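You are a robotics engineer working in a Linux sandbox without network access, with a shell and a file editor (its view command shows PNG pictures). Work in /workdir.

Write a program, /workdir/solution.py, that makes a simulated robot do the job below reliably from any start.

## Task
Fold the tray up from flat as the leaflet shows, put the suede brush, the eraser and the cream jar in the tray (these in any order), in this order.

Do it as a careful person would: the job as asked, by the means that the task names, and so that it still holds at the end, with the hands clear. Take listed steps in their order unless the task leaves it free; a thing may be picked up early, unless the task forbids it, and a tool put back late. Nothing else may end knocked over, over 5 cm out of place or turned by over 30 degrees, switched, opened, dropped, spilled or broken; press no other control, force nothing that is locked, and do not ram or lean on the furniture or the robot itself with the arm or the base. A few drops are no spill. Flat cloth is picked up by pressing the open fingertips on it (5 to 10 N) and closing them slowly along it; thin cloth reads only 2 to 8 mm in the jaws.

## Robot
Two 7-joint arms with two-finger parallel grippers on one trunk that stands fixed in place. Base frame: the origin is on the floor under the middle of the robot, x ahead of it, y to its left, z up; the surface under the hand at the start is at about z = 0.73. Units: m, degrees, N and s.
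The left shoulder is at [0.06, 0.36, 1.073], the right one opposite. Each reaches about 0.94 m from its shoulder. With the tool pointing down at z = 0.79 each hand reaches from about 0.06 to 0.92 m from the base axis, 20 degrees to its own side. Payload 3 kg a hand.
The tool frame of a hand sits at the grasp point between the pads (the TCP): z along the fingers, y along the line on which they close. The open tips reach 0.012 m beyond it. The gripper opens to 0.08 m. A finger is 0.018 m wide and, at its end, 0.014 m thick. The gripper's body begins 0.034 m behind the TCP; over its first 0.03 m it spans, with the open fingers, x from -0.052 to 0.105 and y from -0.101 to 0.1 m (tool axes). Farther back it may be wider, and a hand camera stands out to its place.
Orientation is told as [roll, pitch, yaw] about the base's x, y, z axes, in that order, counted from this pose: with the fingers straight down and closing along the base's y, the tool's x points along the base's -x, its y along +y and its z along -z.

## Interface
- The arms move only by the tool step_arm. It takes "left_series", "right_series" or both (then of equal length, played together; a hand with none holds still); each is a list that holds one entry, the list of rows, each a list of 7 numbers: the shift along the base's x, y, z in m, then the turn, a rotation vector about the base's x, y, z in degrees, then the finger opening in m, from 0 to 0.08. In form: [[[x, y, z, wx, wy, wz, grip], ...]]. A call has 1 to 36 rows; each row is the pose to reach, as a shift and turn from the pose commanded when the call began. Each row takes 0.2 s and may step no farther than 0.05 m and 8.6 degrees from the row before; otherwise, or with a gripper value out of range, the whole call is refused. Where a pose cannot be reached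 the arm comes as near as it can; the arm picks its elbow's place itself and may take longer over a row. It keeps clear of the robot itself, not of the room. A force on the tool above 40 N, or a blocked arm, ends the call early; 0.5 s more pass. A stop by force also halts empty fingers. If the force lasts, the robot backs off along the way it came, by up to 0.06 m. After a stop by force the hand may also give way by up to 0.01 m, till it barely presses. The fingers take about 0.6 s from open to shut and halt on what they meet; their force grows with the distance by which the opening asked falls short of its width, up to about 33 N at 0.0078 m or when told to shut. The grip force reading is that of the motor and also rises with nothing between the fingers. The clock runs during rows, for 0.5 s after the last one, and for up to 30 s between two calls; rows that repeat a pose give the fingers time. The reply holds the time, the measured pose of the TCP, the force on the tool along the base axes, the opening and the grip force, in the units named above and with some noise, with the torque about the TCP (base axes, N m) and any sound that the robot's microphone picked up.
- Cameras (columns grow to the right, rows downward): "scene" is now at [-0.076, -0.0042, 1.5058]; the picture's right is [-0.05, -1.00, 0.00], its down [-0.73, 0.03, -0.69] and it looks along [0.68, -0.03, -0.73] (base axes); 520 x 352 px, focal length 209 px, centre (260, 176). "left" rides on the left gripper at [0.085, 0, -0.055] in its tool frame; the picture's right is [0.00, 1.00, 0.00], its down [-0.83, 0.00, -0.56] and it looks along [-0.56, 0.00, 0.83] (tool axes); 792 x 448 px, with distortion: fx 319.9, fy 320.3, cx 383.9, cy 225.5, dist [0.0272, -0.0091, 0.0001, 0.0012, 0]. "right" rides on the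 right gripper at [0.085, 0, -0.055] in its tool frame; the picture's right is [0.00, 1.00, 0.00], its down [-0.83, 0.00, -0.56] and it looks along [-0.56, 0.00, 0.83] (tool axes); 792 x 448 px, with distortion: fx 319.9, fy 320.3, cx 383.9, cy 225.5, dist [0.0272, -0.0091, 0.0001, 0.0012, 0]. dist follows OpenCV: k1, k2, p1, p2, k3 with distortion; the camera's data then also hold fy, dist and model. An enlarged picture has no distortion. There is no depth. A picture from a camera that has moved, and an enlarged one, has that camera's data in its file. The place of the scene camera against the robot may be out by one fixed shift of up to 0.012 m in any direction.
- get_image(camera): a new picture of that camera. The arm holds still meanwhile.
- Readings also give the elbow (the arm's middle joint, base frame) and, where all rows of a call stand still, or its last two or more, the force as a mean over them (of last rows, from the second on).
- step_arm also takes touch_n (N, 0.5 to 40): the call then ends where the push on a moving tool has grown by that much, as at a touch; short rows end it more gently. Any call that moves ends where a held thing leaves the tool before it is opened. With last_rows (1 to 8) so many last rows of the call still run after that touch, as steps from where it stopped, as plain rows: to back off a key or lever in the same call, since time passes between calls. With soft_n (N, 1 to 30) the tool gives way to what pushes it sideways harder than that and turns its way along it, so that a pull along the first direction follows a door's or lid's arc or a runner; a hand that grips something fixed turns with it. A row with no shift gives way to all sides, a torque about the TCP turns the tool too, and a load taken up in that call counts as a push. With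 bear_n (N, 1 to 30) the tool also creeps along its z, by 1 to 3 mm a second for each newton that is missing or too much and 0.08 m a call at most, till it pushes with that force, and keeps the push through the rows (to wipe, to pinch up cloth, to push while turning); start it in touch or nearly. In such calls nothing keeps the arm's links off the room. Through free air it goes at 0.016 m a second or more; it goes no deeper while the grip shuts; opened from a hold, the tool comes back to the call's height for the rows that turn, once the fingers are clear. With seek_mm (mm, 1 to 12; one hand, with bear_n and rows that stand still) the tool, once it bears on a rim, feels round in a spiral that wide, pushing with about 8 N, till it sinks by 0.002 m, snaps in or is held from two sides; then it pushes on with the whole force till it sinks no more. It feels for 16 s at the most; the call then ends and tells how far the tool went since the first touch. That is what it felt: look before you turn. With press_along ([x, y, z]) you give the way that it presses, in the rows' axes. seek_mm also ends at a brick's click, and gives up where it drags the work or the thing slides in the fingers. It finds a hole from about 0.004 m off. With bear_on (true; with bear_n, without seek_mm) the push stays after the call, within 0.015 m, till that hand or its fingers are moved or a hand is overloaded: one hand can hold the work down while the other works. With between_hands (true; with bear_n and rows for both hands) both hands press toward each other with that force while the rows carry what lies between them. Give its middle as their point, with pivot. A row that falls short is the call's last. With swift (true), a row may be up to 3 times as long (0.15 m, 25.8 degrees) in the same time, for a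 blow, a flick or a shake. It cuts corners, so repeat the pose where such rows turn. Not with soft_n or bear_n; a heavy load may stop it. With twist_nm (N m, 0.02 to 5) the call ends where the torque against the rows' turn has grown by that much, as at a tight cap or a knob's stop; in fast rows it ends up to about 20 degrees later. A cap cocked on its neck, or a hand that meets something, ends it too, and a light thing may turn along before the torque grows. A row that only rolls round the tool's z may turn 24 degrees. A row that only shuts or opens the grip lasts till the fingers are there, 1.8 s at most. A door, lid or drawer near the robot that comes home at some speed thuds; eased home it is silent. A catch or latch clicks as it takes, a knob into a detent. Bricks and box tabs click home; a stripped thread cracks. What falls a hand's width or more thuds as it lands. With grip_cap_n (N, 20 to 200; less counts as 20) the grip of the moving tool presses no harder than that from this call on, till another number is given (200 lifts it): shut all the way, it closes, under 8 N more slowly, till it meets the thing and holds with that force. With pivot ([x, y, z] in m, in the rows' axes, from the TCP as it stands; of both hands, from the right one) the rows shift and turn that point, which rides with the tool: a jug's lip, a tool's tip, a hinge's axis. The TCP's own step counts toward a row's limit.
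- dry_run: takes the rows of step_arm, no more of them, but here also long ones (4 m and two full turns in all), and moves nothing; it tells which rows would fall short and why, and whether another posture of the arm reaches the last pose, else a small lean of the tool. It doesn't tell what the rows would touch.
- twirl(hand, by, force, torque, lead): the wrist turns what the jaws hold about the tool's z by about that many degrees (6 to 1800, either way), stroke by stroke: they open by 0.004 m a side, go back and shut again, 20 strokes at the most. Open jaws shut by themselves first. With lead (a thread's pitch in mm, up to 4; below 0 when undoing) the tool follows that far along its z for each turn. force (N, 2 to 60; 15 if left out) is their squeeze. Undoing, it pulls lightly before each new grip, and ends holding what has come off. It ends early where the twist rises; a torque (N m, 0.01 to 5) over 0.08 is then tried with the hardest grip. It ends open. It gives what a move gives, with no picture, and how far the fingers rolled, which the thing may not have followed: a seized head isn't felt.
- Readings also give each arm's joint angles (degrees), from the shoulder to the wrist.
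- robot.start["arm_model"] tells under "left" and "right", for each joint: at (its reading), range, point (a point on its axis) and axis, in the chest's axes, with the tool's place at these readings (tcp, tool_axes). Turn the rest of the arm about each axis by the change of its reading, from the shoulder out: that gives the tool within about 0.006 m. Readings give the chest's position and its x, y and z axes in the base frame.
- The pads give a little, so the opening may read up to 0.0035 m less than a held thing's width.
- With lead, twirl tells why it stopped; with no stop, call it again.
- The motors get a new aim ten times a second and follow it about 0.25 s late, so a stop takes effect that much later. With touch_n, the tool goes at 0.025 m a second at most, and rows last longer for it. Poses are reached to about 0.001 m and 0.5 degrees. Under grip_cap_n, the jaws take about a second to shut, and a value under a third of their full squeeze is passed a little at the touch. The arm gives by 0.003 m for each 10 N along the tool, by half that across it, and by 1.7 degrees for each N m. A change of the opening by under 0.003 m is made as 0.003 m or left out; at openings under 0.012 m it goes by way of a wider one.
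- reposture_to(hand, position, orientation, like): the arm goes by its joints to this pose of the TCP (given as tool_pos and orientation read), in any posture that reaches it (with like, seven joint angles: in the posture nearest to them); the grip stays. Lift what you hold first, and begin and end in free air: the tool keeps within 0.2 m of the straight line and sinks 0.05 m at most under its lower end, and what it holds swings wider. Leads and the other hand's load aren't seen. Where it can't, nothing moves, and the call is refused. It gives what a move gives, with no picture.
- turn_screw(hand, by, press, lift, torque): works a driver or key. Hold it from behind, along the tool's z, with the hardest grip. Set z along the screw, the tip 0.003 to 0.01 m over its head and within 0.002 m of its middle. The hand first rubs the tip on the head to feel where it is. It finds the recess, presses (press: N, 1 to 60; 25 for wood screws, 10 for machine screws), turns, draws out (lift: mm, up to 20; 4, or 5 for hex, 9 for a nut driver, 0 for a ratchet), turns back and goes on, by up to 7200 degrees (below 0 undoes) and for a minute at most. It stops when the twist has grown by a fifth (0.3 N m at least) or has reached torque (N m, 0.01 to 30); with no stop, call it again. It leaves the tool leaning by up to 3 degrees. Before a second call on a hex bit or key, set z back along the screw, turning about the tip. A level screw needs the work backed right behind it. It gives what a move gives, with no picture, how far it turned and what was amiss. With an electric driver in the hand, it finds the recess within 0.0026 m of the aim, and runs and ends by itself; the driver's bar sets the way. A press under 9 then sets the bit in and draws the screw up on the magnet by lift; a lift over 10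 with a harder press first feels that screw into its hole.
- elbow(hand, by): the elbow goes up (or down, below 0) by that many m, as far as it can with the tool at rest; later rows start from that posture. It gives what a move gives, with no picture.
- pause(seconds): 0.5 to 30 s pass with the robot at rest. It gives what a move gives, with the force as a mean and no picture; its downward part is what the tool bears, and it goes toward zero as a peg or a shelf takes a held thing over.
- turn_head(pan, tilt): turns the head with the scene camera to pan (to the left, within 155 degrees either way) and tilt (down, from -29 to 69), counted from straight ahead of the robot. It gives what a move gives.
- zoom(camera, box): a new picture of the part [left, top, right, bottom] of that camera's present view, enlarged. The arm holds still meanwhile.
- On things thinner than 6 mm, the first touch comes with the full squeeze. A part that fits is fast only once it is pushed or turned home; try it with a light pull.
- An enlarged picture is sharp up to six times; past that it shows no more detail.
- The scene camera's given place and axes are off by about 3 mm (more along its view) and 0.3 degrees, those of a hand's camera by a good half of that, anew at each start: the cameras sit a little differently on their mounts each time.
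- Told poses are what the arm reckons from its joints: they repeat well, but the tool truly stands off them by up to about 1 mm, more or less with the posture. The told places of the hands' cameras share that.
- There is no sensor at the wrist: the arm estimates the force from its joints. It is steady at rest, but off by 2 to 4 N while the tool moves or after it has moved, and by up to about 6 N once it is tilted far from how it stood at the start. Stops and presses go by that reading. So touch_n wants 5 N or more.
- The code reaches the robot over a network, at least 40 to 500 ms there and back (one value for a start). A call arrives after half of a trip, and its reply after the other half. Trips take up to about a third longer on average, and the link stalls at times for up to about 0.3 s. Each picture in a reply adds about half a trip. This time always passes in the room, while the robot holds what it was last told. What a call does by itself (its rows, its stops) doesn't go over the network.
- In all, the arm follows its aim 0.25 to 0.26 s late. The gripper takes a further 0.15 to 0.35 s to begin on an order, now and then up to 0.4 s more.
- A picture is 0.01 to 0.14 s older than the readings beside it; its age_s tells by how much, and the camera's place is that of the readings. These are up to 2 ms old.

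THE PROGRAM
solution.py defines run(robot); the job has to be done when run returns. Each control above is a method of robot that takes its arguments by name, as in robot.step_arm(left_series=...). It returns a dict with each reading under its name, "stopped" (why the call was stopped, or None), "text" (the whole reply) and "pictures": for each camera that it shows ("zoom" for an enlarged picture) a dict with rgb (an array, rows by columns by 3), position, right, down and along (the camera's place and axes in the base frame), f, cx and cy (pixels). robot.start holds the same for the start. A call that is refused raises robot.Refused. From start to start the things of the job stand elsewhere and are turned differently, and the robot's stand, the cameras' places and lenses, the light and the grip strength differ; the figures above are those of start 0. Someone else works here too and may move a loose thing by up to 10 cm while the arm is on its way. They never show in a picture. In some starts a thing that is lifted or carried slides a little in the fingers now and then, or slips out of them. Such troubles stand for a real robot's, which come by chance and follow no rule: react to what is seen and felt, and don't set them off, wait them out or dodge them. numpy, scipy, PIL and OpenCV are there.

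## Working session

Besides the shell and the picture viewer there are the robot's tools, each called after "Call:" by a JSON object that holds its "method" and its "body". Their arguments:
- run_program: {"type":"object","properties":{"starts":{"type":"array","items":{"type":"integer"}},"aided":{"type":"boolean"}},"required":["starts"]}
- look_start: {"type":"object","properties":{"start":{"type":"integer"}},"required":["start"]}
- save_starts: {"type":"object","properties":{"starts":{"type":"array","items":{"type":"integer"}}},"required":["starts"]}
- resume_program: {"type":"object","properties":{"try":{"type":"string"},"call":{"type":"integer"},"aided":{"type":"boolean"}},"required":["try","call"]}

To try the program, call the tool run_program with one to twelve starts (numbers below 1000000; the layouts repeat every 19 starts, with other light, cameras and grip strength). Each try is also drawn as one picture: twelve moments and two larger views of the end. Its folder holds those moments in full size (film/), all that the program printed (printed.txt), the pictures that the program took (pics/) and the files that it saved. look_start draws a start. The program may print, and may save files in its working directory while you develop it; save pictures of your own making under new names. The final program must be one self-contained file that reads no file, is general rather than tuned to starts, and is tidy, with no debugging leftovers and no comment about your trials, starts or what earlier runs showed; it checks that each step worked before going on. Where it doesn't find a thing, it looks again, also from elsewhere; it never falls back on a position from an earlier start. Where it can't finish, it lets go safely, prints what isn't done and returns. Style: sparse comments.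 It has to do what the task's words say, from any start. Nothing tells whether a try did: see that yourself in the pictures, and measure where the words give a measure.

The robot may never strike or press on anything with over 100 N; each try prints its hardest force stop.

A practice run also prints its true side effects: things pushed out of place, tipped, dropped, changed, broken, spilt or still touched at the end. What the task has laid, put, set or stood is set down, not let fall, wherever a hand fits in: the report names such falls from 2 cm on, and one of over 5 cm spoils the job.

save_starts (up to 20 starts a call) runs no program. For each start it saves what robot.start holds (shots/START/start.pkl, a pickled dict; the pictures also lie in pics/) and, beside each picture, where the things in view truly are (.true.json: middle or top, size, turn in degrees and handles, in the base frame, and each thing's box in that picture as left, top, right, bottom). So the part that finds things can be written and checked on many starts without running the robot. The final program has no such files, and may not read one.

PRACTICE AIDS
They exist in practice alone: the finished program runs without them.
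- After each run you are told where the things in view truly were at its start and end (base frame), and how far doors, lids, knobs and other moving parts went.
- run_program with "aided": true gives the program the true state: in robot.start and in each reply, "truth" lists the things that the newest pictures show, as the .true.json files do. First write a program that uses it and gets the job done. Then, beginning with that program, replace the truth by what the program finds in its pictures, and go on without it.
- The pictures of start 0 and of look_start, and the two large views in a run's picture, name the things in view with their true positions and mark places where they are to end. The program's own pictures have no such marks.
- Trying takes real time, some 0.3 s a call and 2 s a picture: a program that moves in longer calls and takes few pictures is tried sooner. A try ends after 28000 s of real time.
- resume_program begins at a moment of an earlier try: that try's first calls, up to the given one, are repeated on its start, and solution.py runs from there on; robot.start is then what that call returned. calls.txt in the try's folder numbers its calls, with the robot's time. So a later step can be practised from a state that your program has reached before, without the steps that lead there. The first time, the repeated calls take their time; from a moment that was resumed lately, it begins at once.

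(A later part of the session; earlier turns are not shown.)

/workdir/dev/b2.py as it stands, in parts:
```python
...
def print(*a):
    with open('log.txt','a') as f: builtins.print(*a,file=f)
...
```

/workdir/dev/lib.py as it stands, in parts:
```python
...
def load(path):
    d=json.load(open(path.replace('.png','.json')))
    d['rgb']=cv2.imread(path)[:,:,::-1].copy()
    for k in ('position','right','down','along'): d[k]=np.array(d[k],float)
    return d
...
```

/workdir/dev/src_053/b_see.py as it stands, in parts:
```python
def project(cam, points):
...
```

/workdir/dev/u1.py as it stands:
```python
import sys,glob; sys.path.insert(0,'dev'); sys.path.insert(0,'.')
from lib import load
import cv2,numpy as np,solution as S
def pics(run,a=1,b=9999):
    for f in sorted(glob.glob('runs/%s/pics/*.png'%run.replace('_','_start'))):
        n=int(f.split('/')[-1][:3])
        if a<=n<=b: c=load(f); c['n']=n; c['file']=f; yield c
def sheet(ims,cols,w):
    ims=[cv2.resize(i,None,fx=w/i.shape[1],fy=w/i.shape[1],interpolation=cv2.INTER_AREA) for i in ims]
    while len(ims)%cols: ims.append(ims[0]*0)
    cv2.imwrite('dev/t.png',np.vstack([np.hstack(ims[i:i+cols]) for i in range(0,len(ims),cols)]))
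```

```bash
cd /workdir && cat src/g_job.py
```

```text
def across(start, goal):
    """A straight way on which the wrist turns through the middle of its range."""
    turns = heading(start.R), heading(goal.R)
    middle = Pose((start.p + goal.p) / 2, rot(np.mean(turns) * Z) @ DOWN, goal.grip)
    return [middle, goal] if np.ptp(turns) > 150 else [goal]


class Job:
    """The steps of the job. Each one looks first, so it can be begun again after trouble."""

    def __init__(self, robot):
        self.arms = Arms(robot)
        self.tray = Frame(0.6, 0.0)
        self.room = self.holder = self.wood = self.load = None
        self.seen, self.curled, self.lifted, self.checked = {}, set(), set(), False
        self.walls, self.tucked, self.closed = self.shape = Shape({1: 0.0, -1: 0.0}, set(), set())

    def go(self, hand, *poses, **options):
        self.arms.move({hand: [self.tray.place(pose) for pose in poses]}, **options)

    def parked(self, hand, beside=None):
        side, y = SIDE[hand], (self.tray.origin if beside is None else beside)[1]
        return touch((0.47, side * max(side * y + 0.32, 0.0), TABLE + 0.25), tool(-X), OPEN)

    def travel(self, leeway=0.012, **goals):
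        """Up out of the way first, then straight to poses in the base frame."""
        ways = {}
        for hand, goal in goals.items():
            aim = self.arms.aim[hand]
            high = level(aim, max(aim.p[2], TABLE + 0.14))
            ways[hand] = [high, *across(high, level(goal, max(goal.p[2], TABLE + 0.12))), goal]
        (self.arms.pass_by if len(ways) == 2 else self.arms.move)(ways, leeway=leeway)

    def let_go(self):
        """Both hands free and clear of the work, the one that holds the tray last."""
        if self.load:
            self.arms.sync('right')
            now = self.arms.aim['right']
            if self.arms.pose('right').grip > 0.01:
                self.arms.move({'right': across(now, level(self.load, now.p[2]))}, step=0.03)
                self.arms.lower('right', self.load)
            self.release()
        hands = sorted(SHOULDER, key=lambda name: name == self.holder)
        self.holder = None
        with suppress(Trouble):
            self.withdraw(hands[0])
        for hand in reversed(hands):
            self.withdraw(hand)

    def withdraw(self, hand):
        self.arms.sync(hand)
        if self.arms.aim[hand].p[2] < TABLE + 0.13:
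            if self.arms.aim[hand].grip < 0.035:
                self.arms.grip(hand, 0.035)
            self.arms.rise(hand, 0.15)

    def rest(self):
        self.let_go()
        self.travel(0.3, **{hand: self.parked(hand) for hand in SHOULDER})
        for hand in SHOULDER:
            self.arms.reposture(hand, self.parked(hand))

    def survey(self):
        for x in (0.56, 0.48, 0.62):
            pictures = []
            for pitch in (-5, -34):
                self.travel(**{hand: eye((x, side * 0.22, TABLE + 0.42), pitch) for hand, side in SIDE.items()})
                pictures += [self.arms.picture(hand) for hand in SHOULDER]
            try:
                self.room = Room(pictures)
            except Trouble:
                continue
            finds = [find_tray(cam, Frame(0.6, cam['position'][1]), self.shape, 0.3, 90) for cam in pictures]
            self.tray, evidence = max(finds, key=lambda find: find[1])
            if evidence > 0.05:
                self.wood = table_colour(pictures[1])
                return
        raise Trouble('the table or the tray is not in view')

    def view(self, hand, other, aside, height):
        """A pose for a look at the tray, with the hand turned as far as its reach and the other hand ask for."""
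        side = SIDE[hand]
        poses = [self.tray.place(view_pose(side * aside, side * turn, height)) for turn in steps(0, 75, 15)]
        return min(poses, key=lambda pose: stretch(hand, pose) + 2 * max(0.0, 0.095 - apart(pose, other)))

    def look(self, hand, **others):
        """Finds the tray anew from above and returns the picture."""
        usual = (0.09 if len(self.closed) < 2 or self.holder else 0.03, 0.265, 0.12, 21)
        other = {**self.arms.aim, **others}[HANDS[-SIDE[hand]]]
        last = None
        for view in (usual, (0.09, 0.34, 0.2, 45), usual, (0.16, 0.3, 0.2, 45), usual):
            aside, height, radius, turn = view
            self.travel(0.1, **{hand: self.view(hand, other, aside, height)}, **others)
            cam = self.arms.picture(hand)
            frame, evidence = find_tray(cam, self.tray, self.shape, radius, turn)
            near = frame.off(self.tray) < 0.04
            plain = evidence > (0.02 if near else 0.04) * (1 + len(self.closed) / 2)
            if plain or (last and frame.off(last) < 0.02):
                self.tray = frame
            if plain and near and view is usual:
                return cam
            last = frame
        raise Trouble('the tray is not in view')

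    def glance(self, hand, **changes):
        """Follows a small shift of the tray, from where the hand is."""
        frame, evidence = find_tray(self.arms.picture(hand), self.tray, self.shape._replace(**changes), 0.016, 9)
        if evidence > 0.025:
            self.tray = frame
        return evidence > 0.025

    def inspect(self, hand):
        """Looks with the other hand parked, and reads off the long walls' angles."""
        self.rest()
        cam = self.look(hand)
        for sx in self.walls:
            self.walls[sx] = best_angle(cam, self.tray, partial(rim, sx), steps(30, 120, 0.5)) or 0.0

    def bring_to_edge(self):
        """Drags the blank till its near wall overhangs the table."""
        blank = np.vstack([outline(HALF_W, -BLANK_L, BLANK_L), outline(HALF_W + WALL, -0.177, 0.177)])
        poses = {hand: [hook_pose(sx, 0), hook_pose(sx, 150), floor_pose(-sx, 0.004)] for sx, hand in HANDS.items()}
        poses['left'].append(drag_pose(0.003))
        goal = self.room.spot(self.tray, [0.07], [0], blank, poses)
        for _ in range(7):
            x, y, _ = goal.local(self.tray.origin)
            if abs(x) < 0.011 and abs(y) < 0.02 and abs(goal.yaw - self.tray.yaw) < 4:
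                return
            self.travel(left=self.tray.place(drag_pose(0.05)))
            if self.glance('left'):
                self.go('left', drag_pose(0.008))
                self.go('left', drag_pose(0.002), step=0.002)
                self.arms.press('left', 10)
                held = self.tray.relative(self.arms.aim['left'])
                way = self.room.way(self.tray, self.tray.toward(goal, 1.08), blank)
                self.arms.move({'left': [frame.place(held) for frame in way]},
                               step=0.004, turn=1.5, bear_n=10, press_along=[0, 0, -1])
                self.arms.rise('left', 0.05)
                self.tray = goal
            self.inspect('left')
        raise Trouble("the blank does not come to the table's edge")

    def calibrate(self, hand):
        """A camera sits a little off its told place; two looks with the hand turned between them tell how far."""
        other, finds, turns = HANDS[-SIDE[hand]], [], []
        least = 0 if stretch(hand, self.tray.place(view_pose(0))) < 0.03 else 30
        for turn in (least + 68, least):
            self.travel(0.1, **{hand: self.tray.place(view_pose(0, turn * SIDE[hand])), other: self.parked(other)})
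            finds.append(find_tray(self.arms.picture(hand), self.tray, self.shape, 0.03, 6))
            turns.append(self.arms.pose(hand).R)
        (first, one), (second, two) = finds
        error = np.linalg.solve((turns[0] - turns[1])[:2, :2], (first.origin - second.origin)[:2])
        if min(one, two) < 0.04 or np.linalg.norm(error) > 0.01:
            raise Trouble('the tray has moved')
        self.arms.camera_shift[hand][:2] -= error

    def prepare(self):
        self.inspect('left')
        self.bring_to_edge()
        self.calibrate('right')
        self.calibrate('left')

    def hook_far_wall(self):
        """The right hand tips the blank over the table's edge, so that the left gets a finger under the far side."""
        ready = hook_pose(1, 0)
        points = self.tray.point([(0.13, 0.068, 0), (-0.12, -0.102, 0), (-0.12, -0.008, 0)])
        far, *near = self.room.edge.local(points)[:, 0]
        down = CARD + 0.036 * min(near) / far
        self.travel(left=self.tray.place(shift(ready, (0.02, 0, 0.06))), right=self.tray.place(seesaw_pose(0.03)))
        self.go('right', seesaw_pose(0.008))
        self.go('right', seesaw_pose(down), step=0.003)
        self.go('left', shift(ready, (0.02, 0, 0.024)), shift(ready, (-0.002, 0, 0.024)), step=0.01)
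        self.go('right', seesaw_pose(0.014), step=0.004)
        self.go('right', seesaw_pose(0.04), floor_pose(1, 0.04))

    def bend_wall(self, sx, extra):
        """Bends a long wall far past upright, and by extra farther down, while the other hand holds the floor."""
        hook, holder = HANDS[sx], HANDS[-sx]
        start = self.walls[sx] - 15 if self.walls[sx] > 35 else 0
        if start == 0 and sx > 0:
            self.hook_far_wall()
            start, ready = 30, []
        else:
            ready = [shift(hook_pose(sx, start), (sx * out, 0, 0 if start else -0.006)) for out in (0.025, 0)]
            self.travel(**{hook: self.tray.place(shift(ready[0], 0.03 * Z)),
                           holder: self.tray.place(floor_pose(sx, 0.018))})
        self.go(holder, floor_pose(sx, 0.003), step=0.003)
        self.arms.press(holder, 20, bear_on=True)
        self.holder = holder
        self.go(hook, *ready, step=0.01)
        for a, b in ((start, 90), (92, 130)):
            self.go(hook, *[hook_pose(sx, angle) for angle in steps(a, b, 2)], step=0.008)
            self.glance(hook, walls={**self.walls, sx: 45})
        self.go(hook, *[hook_pose(sx, angle) for angle in steps(132, 150, 2)], step=0.008)
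        for angle in steps(153, 174, 3):
            tip = self.arms.pose(hook)
            if (tip.p + TIP * tip.R[:, 2])[2] - TABLE < 0.0235 - extra or self.arms.push(hook) > 25:
                break
            self.go(hook, *[hook_pose(sx, angle)] * 2)
        # A crease keeps about six tenths of the bend that it was held at.
        self.arms.wait(7)
        self.go(hook, *[hook_pose(sx, angle) for angle in (135, 120, 105, 90, 80)], step=0.01)
        self.let_go()

    def long_wall(self, sx):
        self.inspect(HANDS[sx])
        for extra in (0, 0.002, 0.004, 0.004):
            if self.walls[sx] >= 85:
                return
            depth = self.room.edge.local(self.tray.point((0, -0.068, 0)))[0]
            if self.walls[sx] <= 35 and (sx > 0 or not 0.04 < depth < 0.095):
                self.bring_to_edge()
            self.bend_wall(sx, extra if self.walls[sx] > 35 else 0)
            self.walls[sx] = 45
            self.inspect(HANDS[sx])
        if self.walls[sx] < 78:
            raise Trouble('a long wall does not stay up')

    def extent(self):
        return outline(HALF_W + 0.01, *[sy * (HALF_L if sy in self.closed else BLANK_L) for sy in (-1, 1)])

    def take(self, sy):
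        """The hand at the other end from sy takes the near wall."""
        worker, holder = HANDS[sy], HANDS[-sy]
        if self.holder != holder:
            self.rest()
            if stretch(worker, self.tray.place(view_pose(sy * 0.09, sy * 30))) < 0.03:
                self.look(worker, **{holder: self.tray.place(pinch_pose(sy, 0.13, 0.05))})
            else:
                self.look(holder)
                self.travel(**{holder: self.tray.place(pinch_pose(sy, 0.13, 0.05))})
            self.go(holder, pinch_pose(sy, 0.09, 0.05), pinch_pose(sy, grip=0.05), step=0.02)
            self.holder = holder
            self.arms.grip(holder, 0.0)

    def bring(self, sy, poses):
        """Carries the tray to where each hand has room for its poses."""
        worker, holder = HANDS[sy], HANDS[-sy]
        goal = self.room.spot(self.tray, steps(0.105, 0.225, 0.02), steps(-20, 20, 10), self.extent(), poses)
        if goal.off(self.tray) > 0.015:
            aside = view_pose(sy * 0.12, sy * 45)
            self.travel(0.1, **{worker: self.tray.place(aside)})
            self.arms.sync(holder)
            held = level(self.tray.relative(self.arms.aim[holder]), pinch_pose(sy).p[2])
            frames = [self.tray.toward(goal, t) for t in steps(0, 1, 0.01 / goal.off(self.tray))]
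            self.arms.move({holder: [frame.place(shift(held, 0.004 * Z)) for frame in frames] + [goal.place(held)],
                            worker: [frame.place(aside) for frame in frames]})
            self.tray = goal

    def hold(self, sy, poses):
        """Has the tray held down where the hand on side sy has room for poses; returns a picture of it."""
        worker, holder = HANDS[sy], HANDS[-sy]
        self.take(sy)
        # A pinch too near the shoulder makes the elbow swing inward, into the other arm's way.
        pinches = {HANDS[-end]: [pinch_pose(end), shift(pinch_pose(end), -0.04 * X)] for end in (1, -1)}
        self.bring(sy, {worker: pinches[worker] + poses + [view_pose(sy * 0.09, sy * 30)], holder: pinches[holder]})
        self.arms.press(holder, 8, bear_on=True)
        cam = self.look(worker)
        slip = abs(self.tray.local(self.arms.pose(holder).p) - pinch_pose(sy).p)
        if slip[0] > 0.008 or slip[1] > 0.015:
            raise Trouble('the tray has slipped')
        return cam

    def ears(self, sy):
        hand = HANDS[sy]
        cam = self.hold(sy, [ear_pose(sx, sy, angle, 0.012) for sx in (1, -1) for angle in (-35, 40, 90)])
        for tries_left in (3, 2, 1, 0):
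            angles = {sx: best_angle(cam, self.tray, partial(ear_top, sx, sy, wall), steps(-60, 130, 1))
                      for sx, wall in self.walls.items()}
            todo = [sx for sx, angle in angles.items() if angle is None or angle < 70]
            if not todo:
                self.walls.update({1: 90.0, -1: 90.0})
                self.tucked.add(sy)
                return
            if not tries_left:
                raise Trouble('an ear does not stay in')
            for sx in todo:
                start = -40 if angles[sx] is None else min(angles[sx], -20)
                self.travel(**{hand: self.tray.place(ear_pose(sx, sy, start, 0.014))})
                sweep = [angle for angle in (-20, 0, 20, 40, 60, 75, 90) if angle > start]
                for part in (sweep, (105, 120, 130), (140, 152, 152)):
                    self.go(hand, *[ear_pose(sx, sy, angle) for angle in part], step=0.01)
                self.arms.wait(8)
                self.go(hand, *[ear_pose(sx, sy, angle) for angle in (140, 130, 120, 105, 90, 75)], step=0.015)
            cam = self.look(hand)

    def hook_flap(self, sy):
        """The holding hand tilts the tray, so that the other gets a finger under the end flap."""
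        hand, ready = HANDS[sy], curl_pose(sy, 0)
        self.travel(**{hand: self.tray.place(shift(ready, (0, sy * 0.02, 0.024)))})
        held = self.tray.relative(self.arms.aim[self.holder])
        pivot, turn = -sy * HALF_L * Y, rot(7 * sy * X)
        self.go(self.holder, Pose(pivot + turn @ (held.p - pivot) + 0.003 * Z, turn @ held.R, 0.0), step=0.004, turn=1)
        self.go(hand, shift(ready, (0, -sy * 0.002, 0.024)), step=0.008)
        self.go(self.holder, shift(held, 0.002 * Z), step=0.004, turn=1)
        self.arms.press(self.holder, 8, bear_on=True)

    def curl_flap(self, sy):
        hand = HANDS[sy]
        self.hook_flap(sy)
        self.go(hand, *[curl_pose(sy, angle) for angle in steps(20, 190, 5)], step=0.008)
        self.arms.wait(4)
        self.curled.add(sy)
        self.arms.clicks = 0
        self.go(hand, *[curl_pose(sy, angle) for angle in steps(180, 90, 15)], step=0.02)
        self.look(hand)

    def lock_tabs(self, sy):
        """Squeezes the inner wall to the outer one and strokes it down till the tabs click, then seats it."""
        hand = HANDS[sy]
        for _ in range(3):
            for grip in (0.029, 0.025, 0.021, 0.017, 0.013, 0.01, 0.007):
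                self.go(hand, *[squeeze_pose(sy, grip)] * 2)
            for down in (0.003, 0.006, 0.009, 0.012, 0.014):
                self.go(hand, *[shift(squeeze_pose(sy, 0.007), -down * Z)] * 2)
                if self.arms.clicks >= 2 or self.arms.push(hand) > 25:
                    break
            if self.arms.clicks:
                break
            self.arms.grip(hand, 0.025)
        self.arms.grip(hand, 0.03)
        if self.arms.clicks:
            for z in (0.018, 0.014, 0.011, 0.008, 0.005):
                self.go(hand, *[palm_pose(sy, z)] * 2, step=0.002)
                if self.arms.push(hand) > 24:
                    break
        self.arms.rise(hand, 0.14)

    def end_wall(self, sy):
        hand = HANDS[sy]
        self.hold(sy, [shift(curl_pose(sy, 0), (0, sy * 0.02, 0.024)), curl_pose(sy, 170), squeeze_pose(sy, 0.029)])
        if sy not in self.curled:
            self.curl_flap(sy)
        self.travel(**{hand: self.tray.place(shift(roll_pose(sy, 90), sy * 0.015 * Y))})
        self.go(hand, *[roll_pose(sy, angle) for angle in steps(90, 238, 2.5)], step=0.008)
        self.lock_tabs(sy)
        if self.arms.clicks < 2:
            raise Trouble('the tabs did not click home')
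        self.closed.add(sy)

    def fetch_tray(self):
        """Brings the tray to where the right hand can fill it."""
        poses = [touch((x, 0.04, 0.09), DOWN, OPEN) for x in (-0.04, 0.05)]
        if self.holder or max(stretch('right', self.tray.place(pose)) for pose in poses) > 0.06:
            self.take(1)
            self.bring(1, {'right': poses + [pinch_pose(1)]})
            self.let_go()
            self.checked = False

    def note_items(self, cam):
        """Looks for all the things in a picture of the right hand's camera; returns the names of those found."""
        colour, leaflet = colours(cam) - self.wood, self.room.crowding(self.room.leaflet, 0.01)

        def allowed(p):
            on_table = self.room.edge.local(p)[0] > 0 and self.room.span[0] < p[1] < self.room.span[1]
            return on_table and leaflet(p[None]) < 0.03

        finds = {name: find_item(cam, colour, name, allowed, name in self.lifted - set(self.seen)) for name in ITEMS}
        finds = {name: find for name, find in finds.items() if find}
        self.seen.update(finds)
        return set(finds)

    def in_tray(self, name):
        if name not in self.seen:
            return False
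        return np.all(abs(self.tray.local(footprint(name, self.seen[name].frame))[:, :2]) < INSIDE + 0.004)

    def look_down(self, p, height):
        """Takes a picture from as nearly straight above p as the right arm can."""
        leaflet = self.room.crowding(self.room.leaflet)
        inward = np.append(SHOULDER['right'] - p[:2], 0) / np.linalg.norm(SHOULDER['right'] - p[:2])
        views = [(back, Frame(*(p + back * inward)[:2], turn).place(eye(height * Z, -28)))
                 for back in (0, 0.03, 0.06, 0.1) for turn in steps(-120, 120, 30)]
        _, pose = min(views, key=lambda v: 0.03 * v[0] + awkward('right', v[1]) + leaflet(hand_points(v[1])))
        self.travel(0.3, right=pose, left=self.parked('left', np.maximum(p, self.tray.origin)))
        return self.note_items(self.arms.picture('right'))

    def seek(self, name):
        """Finds a thing and looks at it from straight above."""
        places = [(0.66, -0.22), (0.62, 0.0), (0.6, -0.42), (0.8, -0.25), (0.5, -0.15), (0.6, 0.25)]
        for _ in range(12):
            if name in self.seen:
                was = self.seen.pop(name).frame.origin
                if name in self.look_down(was, 0.25) and np.linalg.norm(self.seen[name].frame.origin - was) < 0.03:
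                    return self.seen[name]
            elif places:
                self.look_down(np.array([*places.pop(0), TABLE]), 0.38)
        raise Trouble('the %s is not in view' % name)

    def choose_grasp(self, name):
        """The best grasp on a thing, in its own frame and as if it stood on the table."""
        item, (frame, base) = ITEMS[name], self.seen[name]
        others = {other: sighting for other, sighting in self.seen.items() if other != name}
        leaflet = self.room.crowding(self.room.leaflet)
        turns = steps(0, 345, 15) if name == 'cream jar' else (0, 180)
        reach = (item.length - item.width) / 2

        def cost(grasp):
            pose = frame.place(shift(grasp, base * Z))
            points = hand_points(pose)
            room = min(gap_to_items(points, others), gap(points, self.tray, INSIDE + 0.01, RIM))
            plain = 0.05 * np.linalg.norm((grasp.p + TIP * grasp.R[:, 2])[:2]) + 0.02 * np.linalg.norm(grasp.R[:2, 2])
            return max(0.0, 0.006 - room) + leaflet(points) + awkward('right', pose) + plain

        grasps = [touch((x, 0, item.hold), rot(turn * Z) @ tool(-X, pitch), item.width + spare)
                  for x in np.unique(np.linspace(-reach, reach, 7)) for turn in turns for pitch in (0, -8, 8, -16, 16)
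                  for spare in (0.026, 0.014)]
        return min(grasps, key=cost)

    def choose_slot(self, name, grasp):
        """The hand's pose, in the tray's frame, that sets a thing down clear of the walls and of the others."""
        item = ITEMS[name]
        others = {other: sighting for other, sighting in self.seen.items() if other != name and self.in_tray(other)}
        along = (grasp.p + TIP * grasp.R[:, 2])[0] * np.sign(-grasp.R[0, 0])
        upright = touch((along, 0, RIM - 0.044), DOWN, item.width + 0.008)
        x0, y0, turn0 = item.slot

        def cost(slot):
            frame = Frame(*self.tray.point((*slot[:2], 0))[:2], self.tray.yaw + slot[2])
            pose, foot = frame.place(upright), footprint(name, frame)
            points = hand_points(pose)
            low = self.tray.local(points[points[:, 2] < TABLE + RIM])
            room = min(gap_to_items(np.vstack([points, foot]), others), (INSIDE - abs(low[:, :2])).min(),
                       (INSIDE - abs(self.tray.local(foot)[:, :2])).min() - 0.008)
            usual = 0.02 * np.hypot(slot[0] - x0, slot[1] - y0) + 0.001 * abs(sind(slot[2] - turn0))
            return max(0.0, 0.004 - room) + usual + awkward('right', pose)

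        slots = product(x0 + steps(-0.07, 0.07, 0.005), y0 + steps(-0.12, 0.12, 0.005), (0, 90, -90))
        best = min((slot for slot in slots if abs(slot[0]) < 0.04 and abs(slot[1]) < 0.07), key=cost)
        return shift(Frame(*best).place(upright), -TABLE * Z)

    def release(self):
        self.load = None
        self.arms.sync('right')
        self.arms.grip('right', min(OPEN, self.arms.pose('right').grip + 0.011))
        self.arms.rise('right', 0.12)

    def pick(self, name):
        item = ITEMS[name]
        for _ in range(3):
            frame, base = self.seek(name)
            grasp = self.choose_grasp(name)
            pose = frame.place(shift(grasp, base * Z))
            self.travel(right=shift(pose, 0.07 * Z))
            seen = dict(self.seen)
            del self.seen[name]
            if name in self.note_items(self.arms.picture('right')) and \
                    np.linalg.norm(self.seen[name].frame.origin - frame.origin) < 0.015:
                self.seen = seen
                break
        else:
            raise Trouble('the %s does not stay where it was seen' % name)
        self.arms.move({'right': [shift(pose, 0.045 * Z)]})
        if self.arms.lower('right', pose) > item.height - item.hold - 0.005:
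            raise Trouble('the fingers have met something on the way to the %s' % name)
        self.arms.grip('right', 0.0, grip_cap_n=25)
        self.load = pose._replace(grip=0.0)
        if not 0.6 * item.width < self.arms.pose('right').grip < item.width + 0.008:
            raise Trouble('the %s is not between the fingers' % name)
        return grasp

    def carry(self, slot):
        """Sets the load into its slot; where the tray seems to have moved, the left hand looks for it first."""
        start, sure = self.arms.aim['right'], False
        over = level(slot, start.p[2] - TABLE)
        middle = over._replace(p=np.array([-0.008, 0, over.p[2]]))
        for _ in range(3):
            self.arms.move({'right': across(start, self.tray.place(middle))}, step=0.03, holding=True)
            if sure or find_tray(self.arms.picture('right'), self.tray, self.shape, 0.1, 15)[0].off(self.tray) < 0.011:
                self.go('right', over, holding=True)
                if self.arms.lower('right', self.tray.place(slot), holding=True) < 0.02:
                    return
                self.go('right', over, holding=True)
            self.arms.move({'right': across(self.arms.aim['right'], start)}, step=0.03, holding=True)
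            was = self.tray
            self.look('left')
            self.travel(left=self.parked('left'))
            sure = self.tray.off(was) < 0.011
        raise Trouble('the way into the tray is not free')

    def put(self, name):
        if not self.checked:
            self.check()
        if self.in_tray(name):
            return
        self.fetch_tray()
        self.checked = False
        item, grasp = ITEMS[name], self.pick(name)
        slot = self.choose_slot(name, grasp)._replace(grip=0.0)
        del self.seen[name]
        self.lifted.add(name)
        dip = item.length / 2 * np.linalg.norm(grasp.R[:2, 2])
        lifted = level(self.arms.aim['right'], TABLE + RIM + 0.02 + item.hold + TIP + dip)
        self.arms.move({'right': [lifted]}, step=0.02, holding=True)
        self.carry(slot)
        self.release()
        self.check()
        if not self.in_tray(name):
            raise Trouble('the %s is not in the tray' % name)

    def check(self):
        """Looks at the tray and at what lies in it."""
        self.let_go()
        self.seen = {name: sighting for name, sighting in self.seen.items() if not self.in_tray(name)}
        cam = self.look('right', left=self.parked('left'))
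        self.note_items(cam)
        self.checked = True
```

```bash
cd /workdir && ls runs | tail -60 | tr '\n' ' '; ls shots | tr '\n' ' '; cat > dev/u2.py <<'E'
from u1 import *
ims=[]
for r in ('053_1019','053_1007','053_1021'):
    for c in pics(r,1,5):
        if len(ims)%4==0 or True: ims.append(c['rgb'][...,::-1].copy()); print(c['file'])
    ims=ims[:len(ims)//4*4]
sheet(ims,4,480)
E
python3 dev/u2.py; cat dev/lib.py | head -40
```

```text
042_start17 042_start18 042_start2 042_start3 042_start4 043_start1 044_start4 045_start1 045_start10 045_start12 045_start13 045_start14 045_start17 045_start18 045_start4 045_start6 045_start7 045_start8 045_start9 046_start4 047_start10 047_start13 047_start19 047_start21 047_start22 047_start24 047_start30 047_start34 047_start35 047_start39 047_start4 047_start56 048_start19 049_start34 050_start101 050_start102 050_start103 050_start104 050_start105 050_start106 050_start13 050_start19 050_start22 050_start35 050_start4 050_start56 051_start35 052_start35 053_start1007 053_start1008 053_start1009 053_start1010 053_start1011 053_start1012 053_start1019 053_start1021 053_start1022 053_start1023 053_start1024 053_start1025 0 1 10 11 12 13 14 15 16 17 18 2 3 4 5 6 7 8 9 runs/053_start1019/pics/002_left.png
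runs/053_start1019/pics/003_right.png
runs/053_start1019/pics/005_left.png
runs/053_start1007/pics/002_left.png
runs/053_start1007/pics/003_right.png
runs/053_start1007/pics/005_left.png
runs/053_start1021/pics/002_left.png
runs/053_start1021/pics/003_right.png
runs/053_start1021/pics/005_left.png
import cv2,numpy as np,json
def load(path):
    d=json.load(open(path.replace('.png','.json')))
    d['rgb']=cv2.imread(path)[:,:,::-1].copy()
    for k in ('position','right','down','along'): d[k]=np.array(d[k],float)
    return d
def project(c,P):
    Q=np.asarray(P,float)-c['position']
    z=Q@c['along']; x=Q@c['right']/z; y=Q@c['down']/z
    if 'dist' in c and c['dist'] is not None:
        k1,k2,p1,p2,k3=c['dist']; r2=x*x+y*y; s=1+k1*r2+k2*r2**2+k3*r2**3
        x,y=x*s+2*p1*x*y+p2*(r2+2*x*x), y*s+p1*(r2+2*y*y)+2*p2*x*y
    return np.stack([c['f']*x+c['cx'],c.get('fy',c['f'])*y+c['cy']],-1)
def ortho(c,cen,yaw,w,h,res,z):
    u=(np.arange(int(w/res))+.5)*res-w/2; v=h/2-(np.arange(int(h/res))+.5)*res
    U,V=np.meshgrid(u,v); a=np.radians(yaw)
    P=np.stack([cen[0]+U*np.cos(a)-V*np.sin(a),cen[1]+U*np.sin(a)+V*np.cos(a),np.full_like(U,z)],-1)
    px=project(c,P).astype(np.float32)
    return cv2.remap(c['rgb'],px[...,0],px[...,1],cv2.INTER_CUBIC)Traceback (most recent call last):
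  File "/workdir/dev/u2.py", line 7, in <module>
    sheet(ims,4,480)
    ~~~~~^^^^^^^^^^^
  File "/workdir/dev/u1.py", line 11, in sheet
    cv2.imwrite('dev/t.png',np.vstack([np.hstack(ims[i:i+cols]) for i in range(0,len(ims),cols)]))
                            ~~~~~~~~~^^^^^^^^^^^^^^^^^^^^^^^^^^^^^^^^^^^^^^^^^^^^^^^^^^^^^^^^^^^^
    return _nx.concatenate(arrs, 0, dtype=dtype, casting=casting)
           ~~~~~~~~~~~~~~~^^^^^^^^^^^^^^^^^^^^^^^^^^^^^^^^^^^^^^^
ValueError: need at least one array to concatenate
```

View /workdir/dev/t.png

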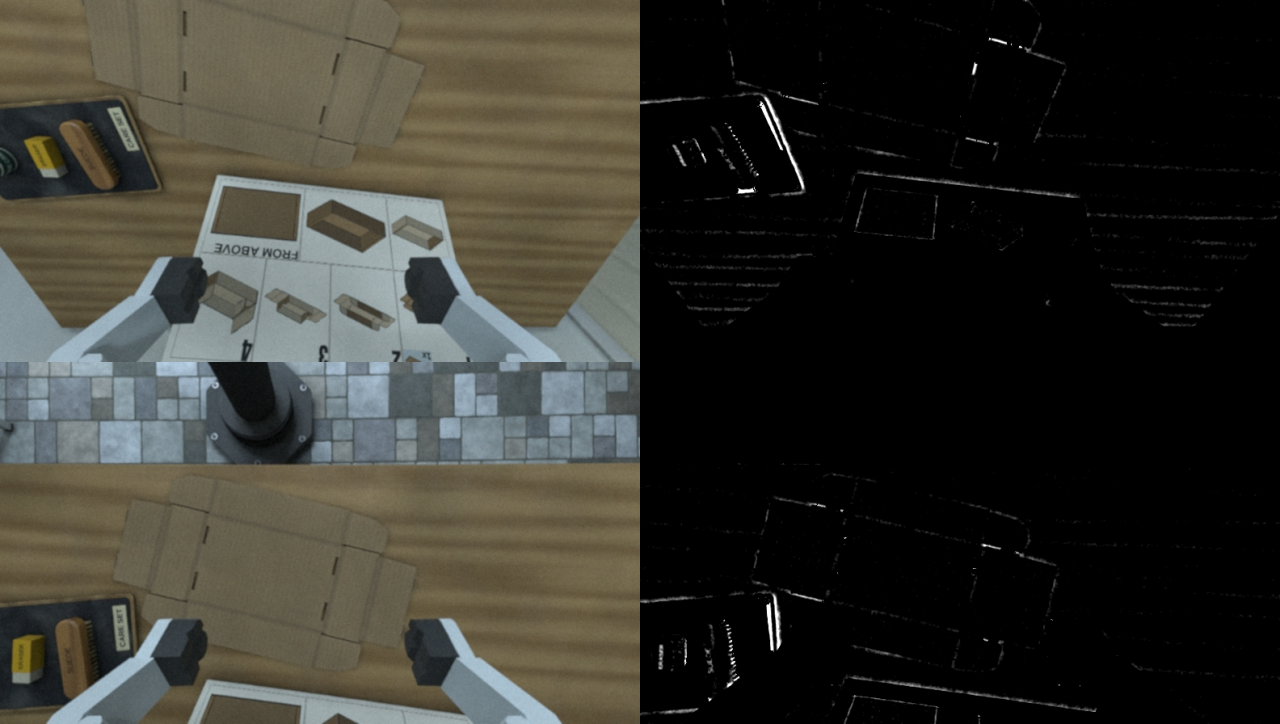

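Call:
{"method": "save_starts", "body": {"starts": [2000,2001,2002,2003,2004,2005,2006,2007,2008,2009,2010,2011,2012,2013,2014,2015,2016,2017,2018,2019]}}

```text
shots/2000: start.pkl, pics/000_scene.true.json, pics/000_right.true.json, pics/000_left.true.json
shots/2001: start.pkl, pics/000_scene.true.json, pics/000_right.true.json, pics/000_left.true.json
shots/2002: start.pkl, pics/000_scene.true.json, pics/000_right.true.json, pics/000_left.true.json
shots/2003: start.pkl, pics/000_scene.true.json, pics/000_right.true.json, pics/000_left.true.json
shots/2004: start.pkl, pics/000_scene.true.json, pics/000_right.true.json, pics/000_left.true.json
shots/2005: start.pkl, pics/000_scene.true.json, pics/000_right.true.json, pics/000_left.true.json
shots/2006: start.pkl, pics/000_scene.true.json, pics/000_right.true.json, pics/000_left.true.json
shots/2007: start.pkl, pics/000_scene.true.json, pics/000_right.true.json, pics/000_left.true.json
shots/2008: start.pkl, pics/000_scene.true.json, pics/000_right.true.json, pics/000_left.true.json
shots/2009: start.pkl, pics/000_scene.true.json, pics/000_right.true.json, pics/000_left.true.json
shots/2010: start.pkl, pics/000_scene.true.json, pics/000_right.true.json, pics/000_left.true.json
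shots/2011: start.pkl, pics/000_scene.true.json, pics/000_right.true.json, pics/000_left.true.json
shots/2012: start.pkl, pics/000_scene.true.json, pics/000_right.true.json, pics/000_left.true.json
shots/2013: start.pkl, pics/000_scene.true.json, pics/000_right.true.json, pics/000_left.true.json
shots/2014: start.pkl, pics/000_scene.true.json, pics/000_right.true.json, pics/000_left.true.json
shots/2015: start.pkl, pics/000_scene.true.json, pics/000_right.true.json, pics/000_left.true.json
shots/2016: start.pkl, pics/000_scene.true.json, pics/000_right.true.json, pics/000_left.true.json
shots/2017: start.pkl, pics/000_scene.true.json, pics/000_right.true.json, pics/000_left.true.json
shots/2018: start.pkl, pics/000_scene.true.json, pics/000_right.true.json, pics/000_left.true.json
shots/2019: start.pkl, pics/000_scene.true.json, pics/000_right.true.json, pics/000_left.true.json
```

Call:
{"method": "save_starts", "body": {"starts": [2020,2021,2022,2023,2024,2025,2026,2027,2028,2029,2030,2031,2032,2033,2034,2035,2036,2037,2038,2039]}}

```text
shots/2020: start.pkl, pics/000_scene.true.json, pics/000_right.true.json, pics/000_left.true.json
shots/2021: start.pkl, pics/000_scene.true.json, pics/000_right.true.json, pics/000_left.true.json
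shots/2022: start.pkl, pics/000_scene.true.json, pics/000_right.true.json, pics/000_left.true.json
shots/2023: start.pkl, pics/000_scene.true.json, pics/000_right.true.json, pics/000_left.true.json
shots/2024: start.pkl, pics/000_scene.true.json, pics/000_right.true.json, pics/000_left.true.json
shots/2025: start.pkl, pics/000_scene.true.json, pics/000_right.true.json, pics/000_left.true.json
shots/2026: start.pkl, pics/000_scene.true.json, pics/000_right.true.json, pics/000_left.true.json
shots/2027: start.pkl, pics/000_scene.true.json, pics/000_right.true.json, pics/000_left.true.json
shots/2028: start.pkl, pics/000_scene.true.json, pics/000_right.true.json, pics/000_left.true.json
shots/2029: start.pkl, pics/000_scene.true.json, pics/000_right.true.json, pics/000_left.true.json
shots/2030: start.pkl, pics/000_scene.true.json, pics/000_right.true.json, pics/000_left.true.json
shots/2031: start.pkl, pics/000_scene.true.json, pics/000_right.true.json, pics/000_left.true.json
shots/2032: start.pkl, pics/000_scene.true.json, pics/000_right.true.json, pics/000_left.true.json
shots/2033: start.pkl, pics/000_scene.true.json, pics/000_right.true.json, pics/000_left.true.json
shots/2034: start.pkl, pics/000_scene.true.json, pics/000_right.true.json, pics/000_left.true.json
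shots/2035: start.pkl, pics/000_scene.true.json, pics/000_right.true.json, pics/000_left.true.json
shots/2036: start.pkl, pics/000_scene.true.json, pics/000_right.true.json, pics/000_left.true.json
shots/2037: start.pkl, pics/000_scene.true.json, pics/000_right.true.json, pics/000_left.true.json
shots/2038: start.pkl, pics/000_scene.true.json, pics/000_right.true.json, pics/000_left.true.json
shots/2039: start.pkl, pics/000_scene.true.json, pics/000_right.true.json, pics/000_left.true.json
```

Call:
{"method": "save_starts", "body": {"starts": [2040,2041,2042,2043,2044,2045,2046,2047,2048,2049,2050,2051,2052,2053,2054,2055,2056,2057,1019,1007]}}

```text
shots/2040: start.pkl, pics/000_scene.true.json, pics/000_right.true.json, pics/000_left.true.json
shots/2041: start.pkl, pics/000_scene.true.json, pics/000_right.true.json, pics/000_left.true.json
shots/2042: start.pkl, pics/000_scene.true.json, pics/000_right.true.json, pics/000_left.true.json
shots/2043: start.pkl, pics/000_scene.true.json, pics/000_right.true.json, pics/000_left.true.json
shots/2044: start.pkl, pics/000_scene.true.json, pics/000_right.true.json, pics/000_left.true.json
shots/2045: start.pkl, pics/000_scene.true.json, pics/000_right.true.json, pics/000_left.true.json
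shots/2046: start.pkl, pics/000_scene.true.json, pics/000_right.true.json, pics/000_left.true.json
shots/2047: start.pkl, pics/000_scene.true.json, pics/000_right.true.json, pics/000_left.true.json
shots/2048: start.pkl, pics/000_scene.true.json, pics/000_right.true.json, pics/000_left.true.json
shots/2049: start.pkl, pics/000_scene.true.json, pics/000_right.true.json, pics/000_left.true.json
shots/2050: start.pkl, pics/000_scene.true.json, pics/000_right.true.json, pics/000_left.true.json
shots/2051: start.pkl, pics/000_scene.true.json, pics/000_right.true.json, pics/000_left.true.json
shots/2052: start.pkl, pics/000_scene.true.json, pics/000_right.true.json, pics/000_left.true.json
shots/2053: start.pkl, pics/000_scene.true.json, pics/000_right.true.json, pics/000_left.true.json
shots/2054: start.pkl, pics/000_scene.true.json, pics/000_right.true.json, pics/000_left.true.json
shots/2055: start.pkl, pics/000_scene.true.json, pics/000_right.true.json, pics/000_left.true.json
shots/2056: start.pkl, pics/000_scene.true.json, pics/000_right.true.json, pics/000_left.true.json
shots/2057: start.pkl, pics/000_scene.true.json, pics/000_right.true.json, pics/000_left.true.json
shots/1019: start.pkl, pics/000_scene.true.json, pics/000_right.true.json, pics/000_left.true.json
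shots/1007: start.pkl, pics/000_scene.true.json, pics/000_right.true.json, pics/000_left.true.json
```

```bash
cd /workdir && cat > dev/u2.py <<'E'
from u1 import *
import os
ims=[]
starts=sorted(int(d) for d in os.listdir('shots'))
for s in starts:
    if s<1000: continue
    c=load('shots/%d/pics/000_left.png'%s); im=c['rgb'][...,::-1].copy()
    cv2.putText(im,str(s),(10,50),0,1.8,(0,0,255),4); ims.append(im)
sheet(ims,8,240)
E
python3 dev/u2.py; cat shots/2000/pics/000_left.true.json | head -60
```

```text
{"time_s": 0.0, "things": [{"name": "tray", "centre": [0.503, 0.198, 0.731], "size": [0.226, 0.143, 0.003], "yaw": -93.0, "tilt": 0, "foot_top_z": [0.73, 0.733], "box": [245, -4, 489, 75]}, {"name": "suede brush", "centre": [0.565, -0.139, 0.755], "size": [0.116, 0.034, 0.03], "yaw": -157.0, "tilt": 0, "foot_top_z": [0.74, 0.77], "box": [-23, -2, 79, 121]}, {"name": "tray inside", "top": [0.507, 0.198, 0.733], "size": [0.182, 0.116], "yaw": -93.0}, {"name": "eraser", "centre": [0.591, -0.215, 0.75], "size": [0.064, 0.026, 0.021], "yaw": -168.0, "tilt": 0, "foot_top_z": [0.74, 0.761], "box": [-23, 77, 6, 121]}, {"name": "cream jar", "centre": [0.619, -0.297, 0.76], "size": [0.046, 0.046, 0.041], "yaw": -161.0, "tilt": 0, "foot_top_z": [0.74, 0.781]}, {"name": "small black work board", "centre": [0.589, -0.21, 0.735], "size": [0.17, 0.3, 0.01], "yaw": -161.0, "tilt": 0, "foot_top_z": [0.73, 0.74], "box": [-23, -5, 153, 185]}, {"name": "tray back wall", "centre": [0.604, 0.193, 0.731], "moves": "turns", "axis": [-0.06, -1.0, 0.0], "pivot": [0.574, 0.194, 0.731], "now": 0.0, "shut_open": [90.0, 0.0], "box": [258, 60, 471, 129]}, {"name": "tray left back ear", "centre": [0.61, 0.334, 0.731], "handles": [[0.608, 0.362, 0.731]], "moves": "turns", "axis": [1.0, -0.06, 0.0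], "pivot": [0.61, 0.302, 0.731], "now": 0.0, "shut_open": [90.0, 0.0], "box": [460, 76, 532, 127]}, {"name": "tray right inner wall", "centre": [0.491, -0.008, 0.731], "handles": [[0.49, -0.029, 0.731]], "moves": "turns", "axis": [-1.0, 0.06, 0.0], "pivot": [0.493, 0.021, 0.731], "now": 0.0, "shut_open": [90.0, 0.0], "box": [110, -5, 189, 52]}, {"name": "tray leaflet", "centre": [0.853, 0.121, 0.863], "size": [0.42, 0.193, 0.265], "yaw": -86.0, "tilt": 0, "foot_top_z": [0.73, 0.995], "box": [104, 206, 510, 456]}, {"name": "tray left outer wall", "centre": [0.511, 0.341, 0.731], "moves": "turns", "axis": [1.0, -0.06, 0.0], "pivot": [0.51, 0.311, 0.731], "now": 0.0, "shut_open": [90.0, 0.0], "box": [474, -5, 553, 79]}, {"name": "tray right back ear", "centre": [0.594, 0.051, 0.731], "handles": [[0.588, 0.024, 0.731]], "moves": "turns", "axis": [-1.0, 0.06, 0.0], "pivot": [0.598, 0.083, 0.731], "now": 0.0, "shut_open": [90.0, 0.0], "box": [192, 59, 266, 116]}, {"name": "tray left wall top", "centre": [0.513, 0.373, 0.731], "moves": "turns", "axis": [1.0, -0.06, 0.0], "pivot": [0.513, 0.369, 0.731], "now": 0.0, "shut_open": [90.0, 0.0], "box": [530, -5, 560, 74]}, {"name": "tray right wall top", "centre": [0.493, 0.024, 0.731], "moves": "turns", "axis": [-1.0, 0.06, 0.0], "pivot": [0.493, 0.027, 0.731], "now": 0.0, "shut_open": [90.0, 0.0], "box": [174, -4, 195, 53]}, {"name": "tray right outer wall", "centre": [0.495, 0.056, 0.731], "moves": "turns", "axis": [-1.0, 0.06, 0.0], "pivot": [0.497, 0.085, 0.731], "now": 0.0, "shut_open": [90.0, 0.0], "box": [182, -4, 255, 62]}, {"name": "tray front wall", "centre": [0.403, 0.204, 0.731], "moves": "turns", "axis": [0.06, 1.0, 0.0], "pivot": [0.432, 0.202, 0.731], "now": 0.0, "shut_open": [90.0, 0.0]}]}
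```

View /workdir/dev/t.png

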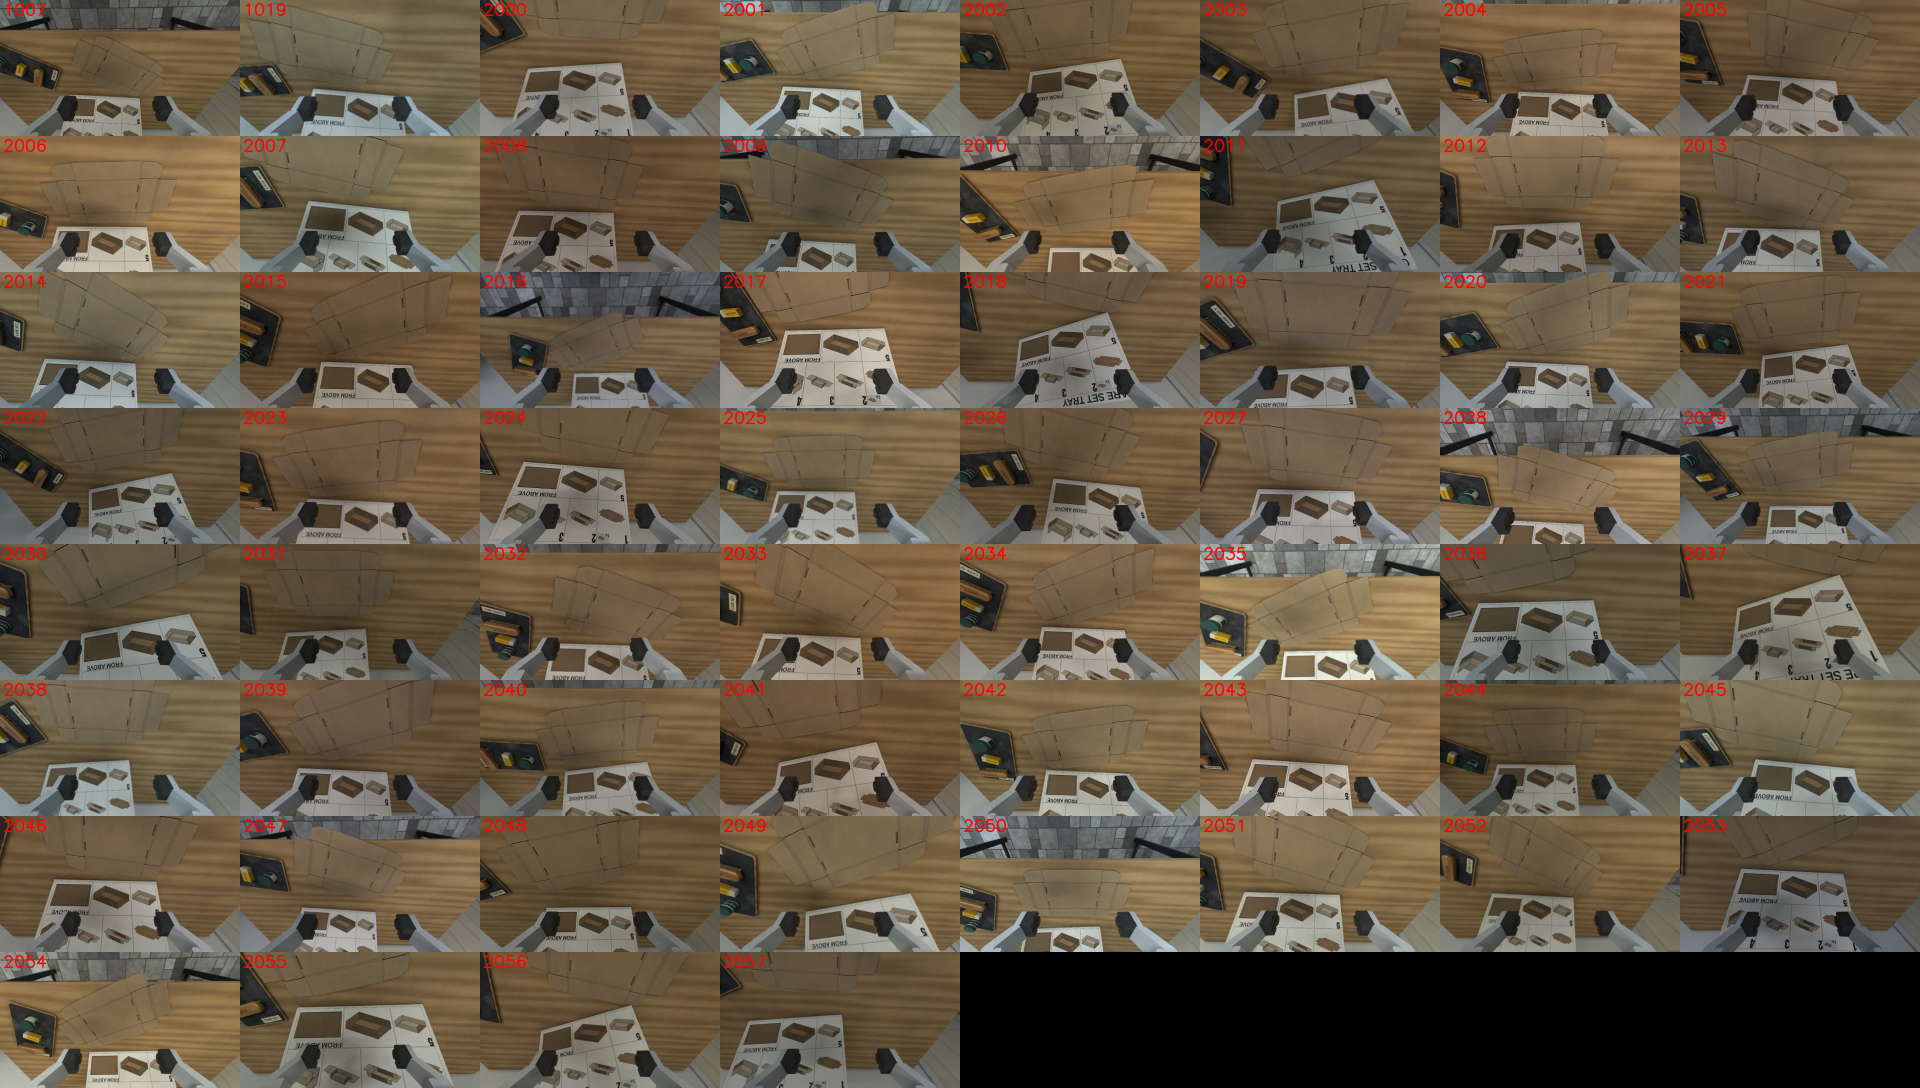

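```bash
cd /workdir && cat > dev/u3.py <<'E'
from u1 import *
import os,pickle,json
from scipy.spatial.transform import Rotation
ims=[]
for s in (2000,2016,2035,2055):
    st=pickle.load(open('shots/%d/start.pkl'%s,'rb'))
    for hand in ('left',):
        c=st['pictures'][hand]
        R=Rotation.from_euler('xyz',st[hand+'_orientation'],degrees=True).as_matrix()@S.DOWN
        p=np.array(st[hand+'_tool_pos'])
        im=c['rgb'][...,::-1].copy()
        for z in (-0.012,-0.016,-0.02,-0.024,-0.028):
            for y in (0.042,0.046,0.05,0.054,0.058):
                for sg in (1,-1):
                    px=S.project(c,(p+R@[0.009,sg*y,z])[None])[0]
                    cv2.circle(im,(int(px[0]),int(px[1])),1,(0,0,255),-1)
        print(c['f'],c['cx'],c['cy'],im.shape)
        ims.append(im)
sheet(ims,2,792)
E
python3 dev/u3.py
```

```text
319.9 383.9 225.5 (448, 792, 3)
319.9 383.9 225.5 (448, 792, 3)
319.9 383.9 225.5 (448, 792, 3)
319.9 383.9 225.5 (448, 792, 3)
```

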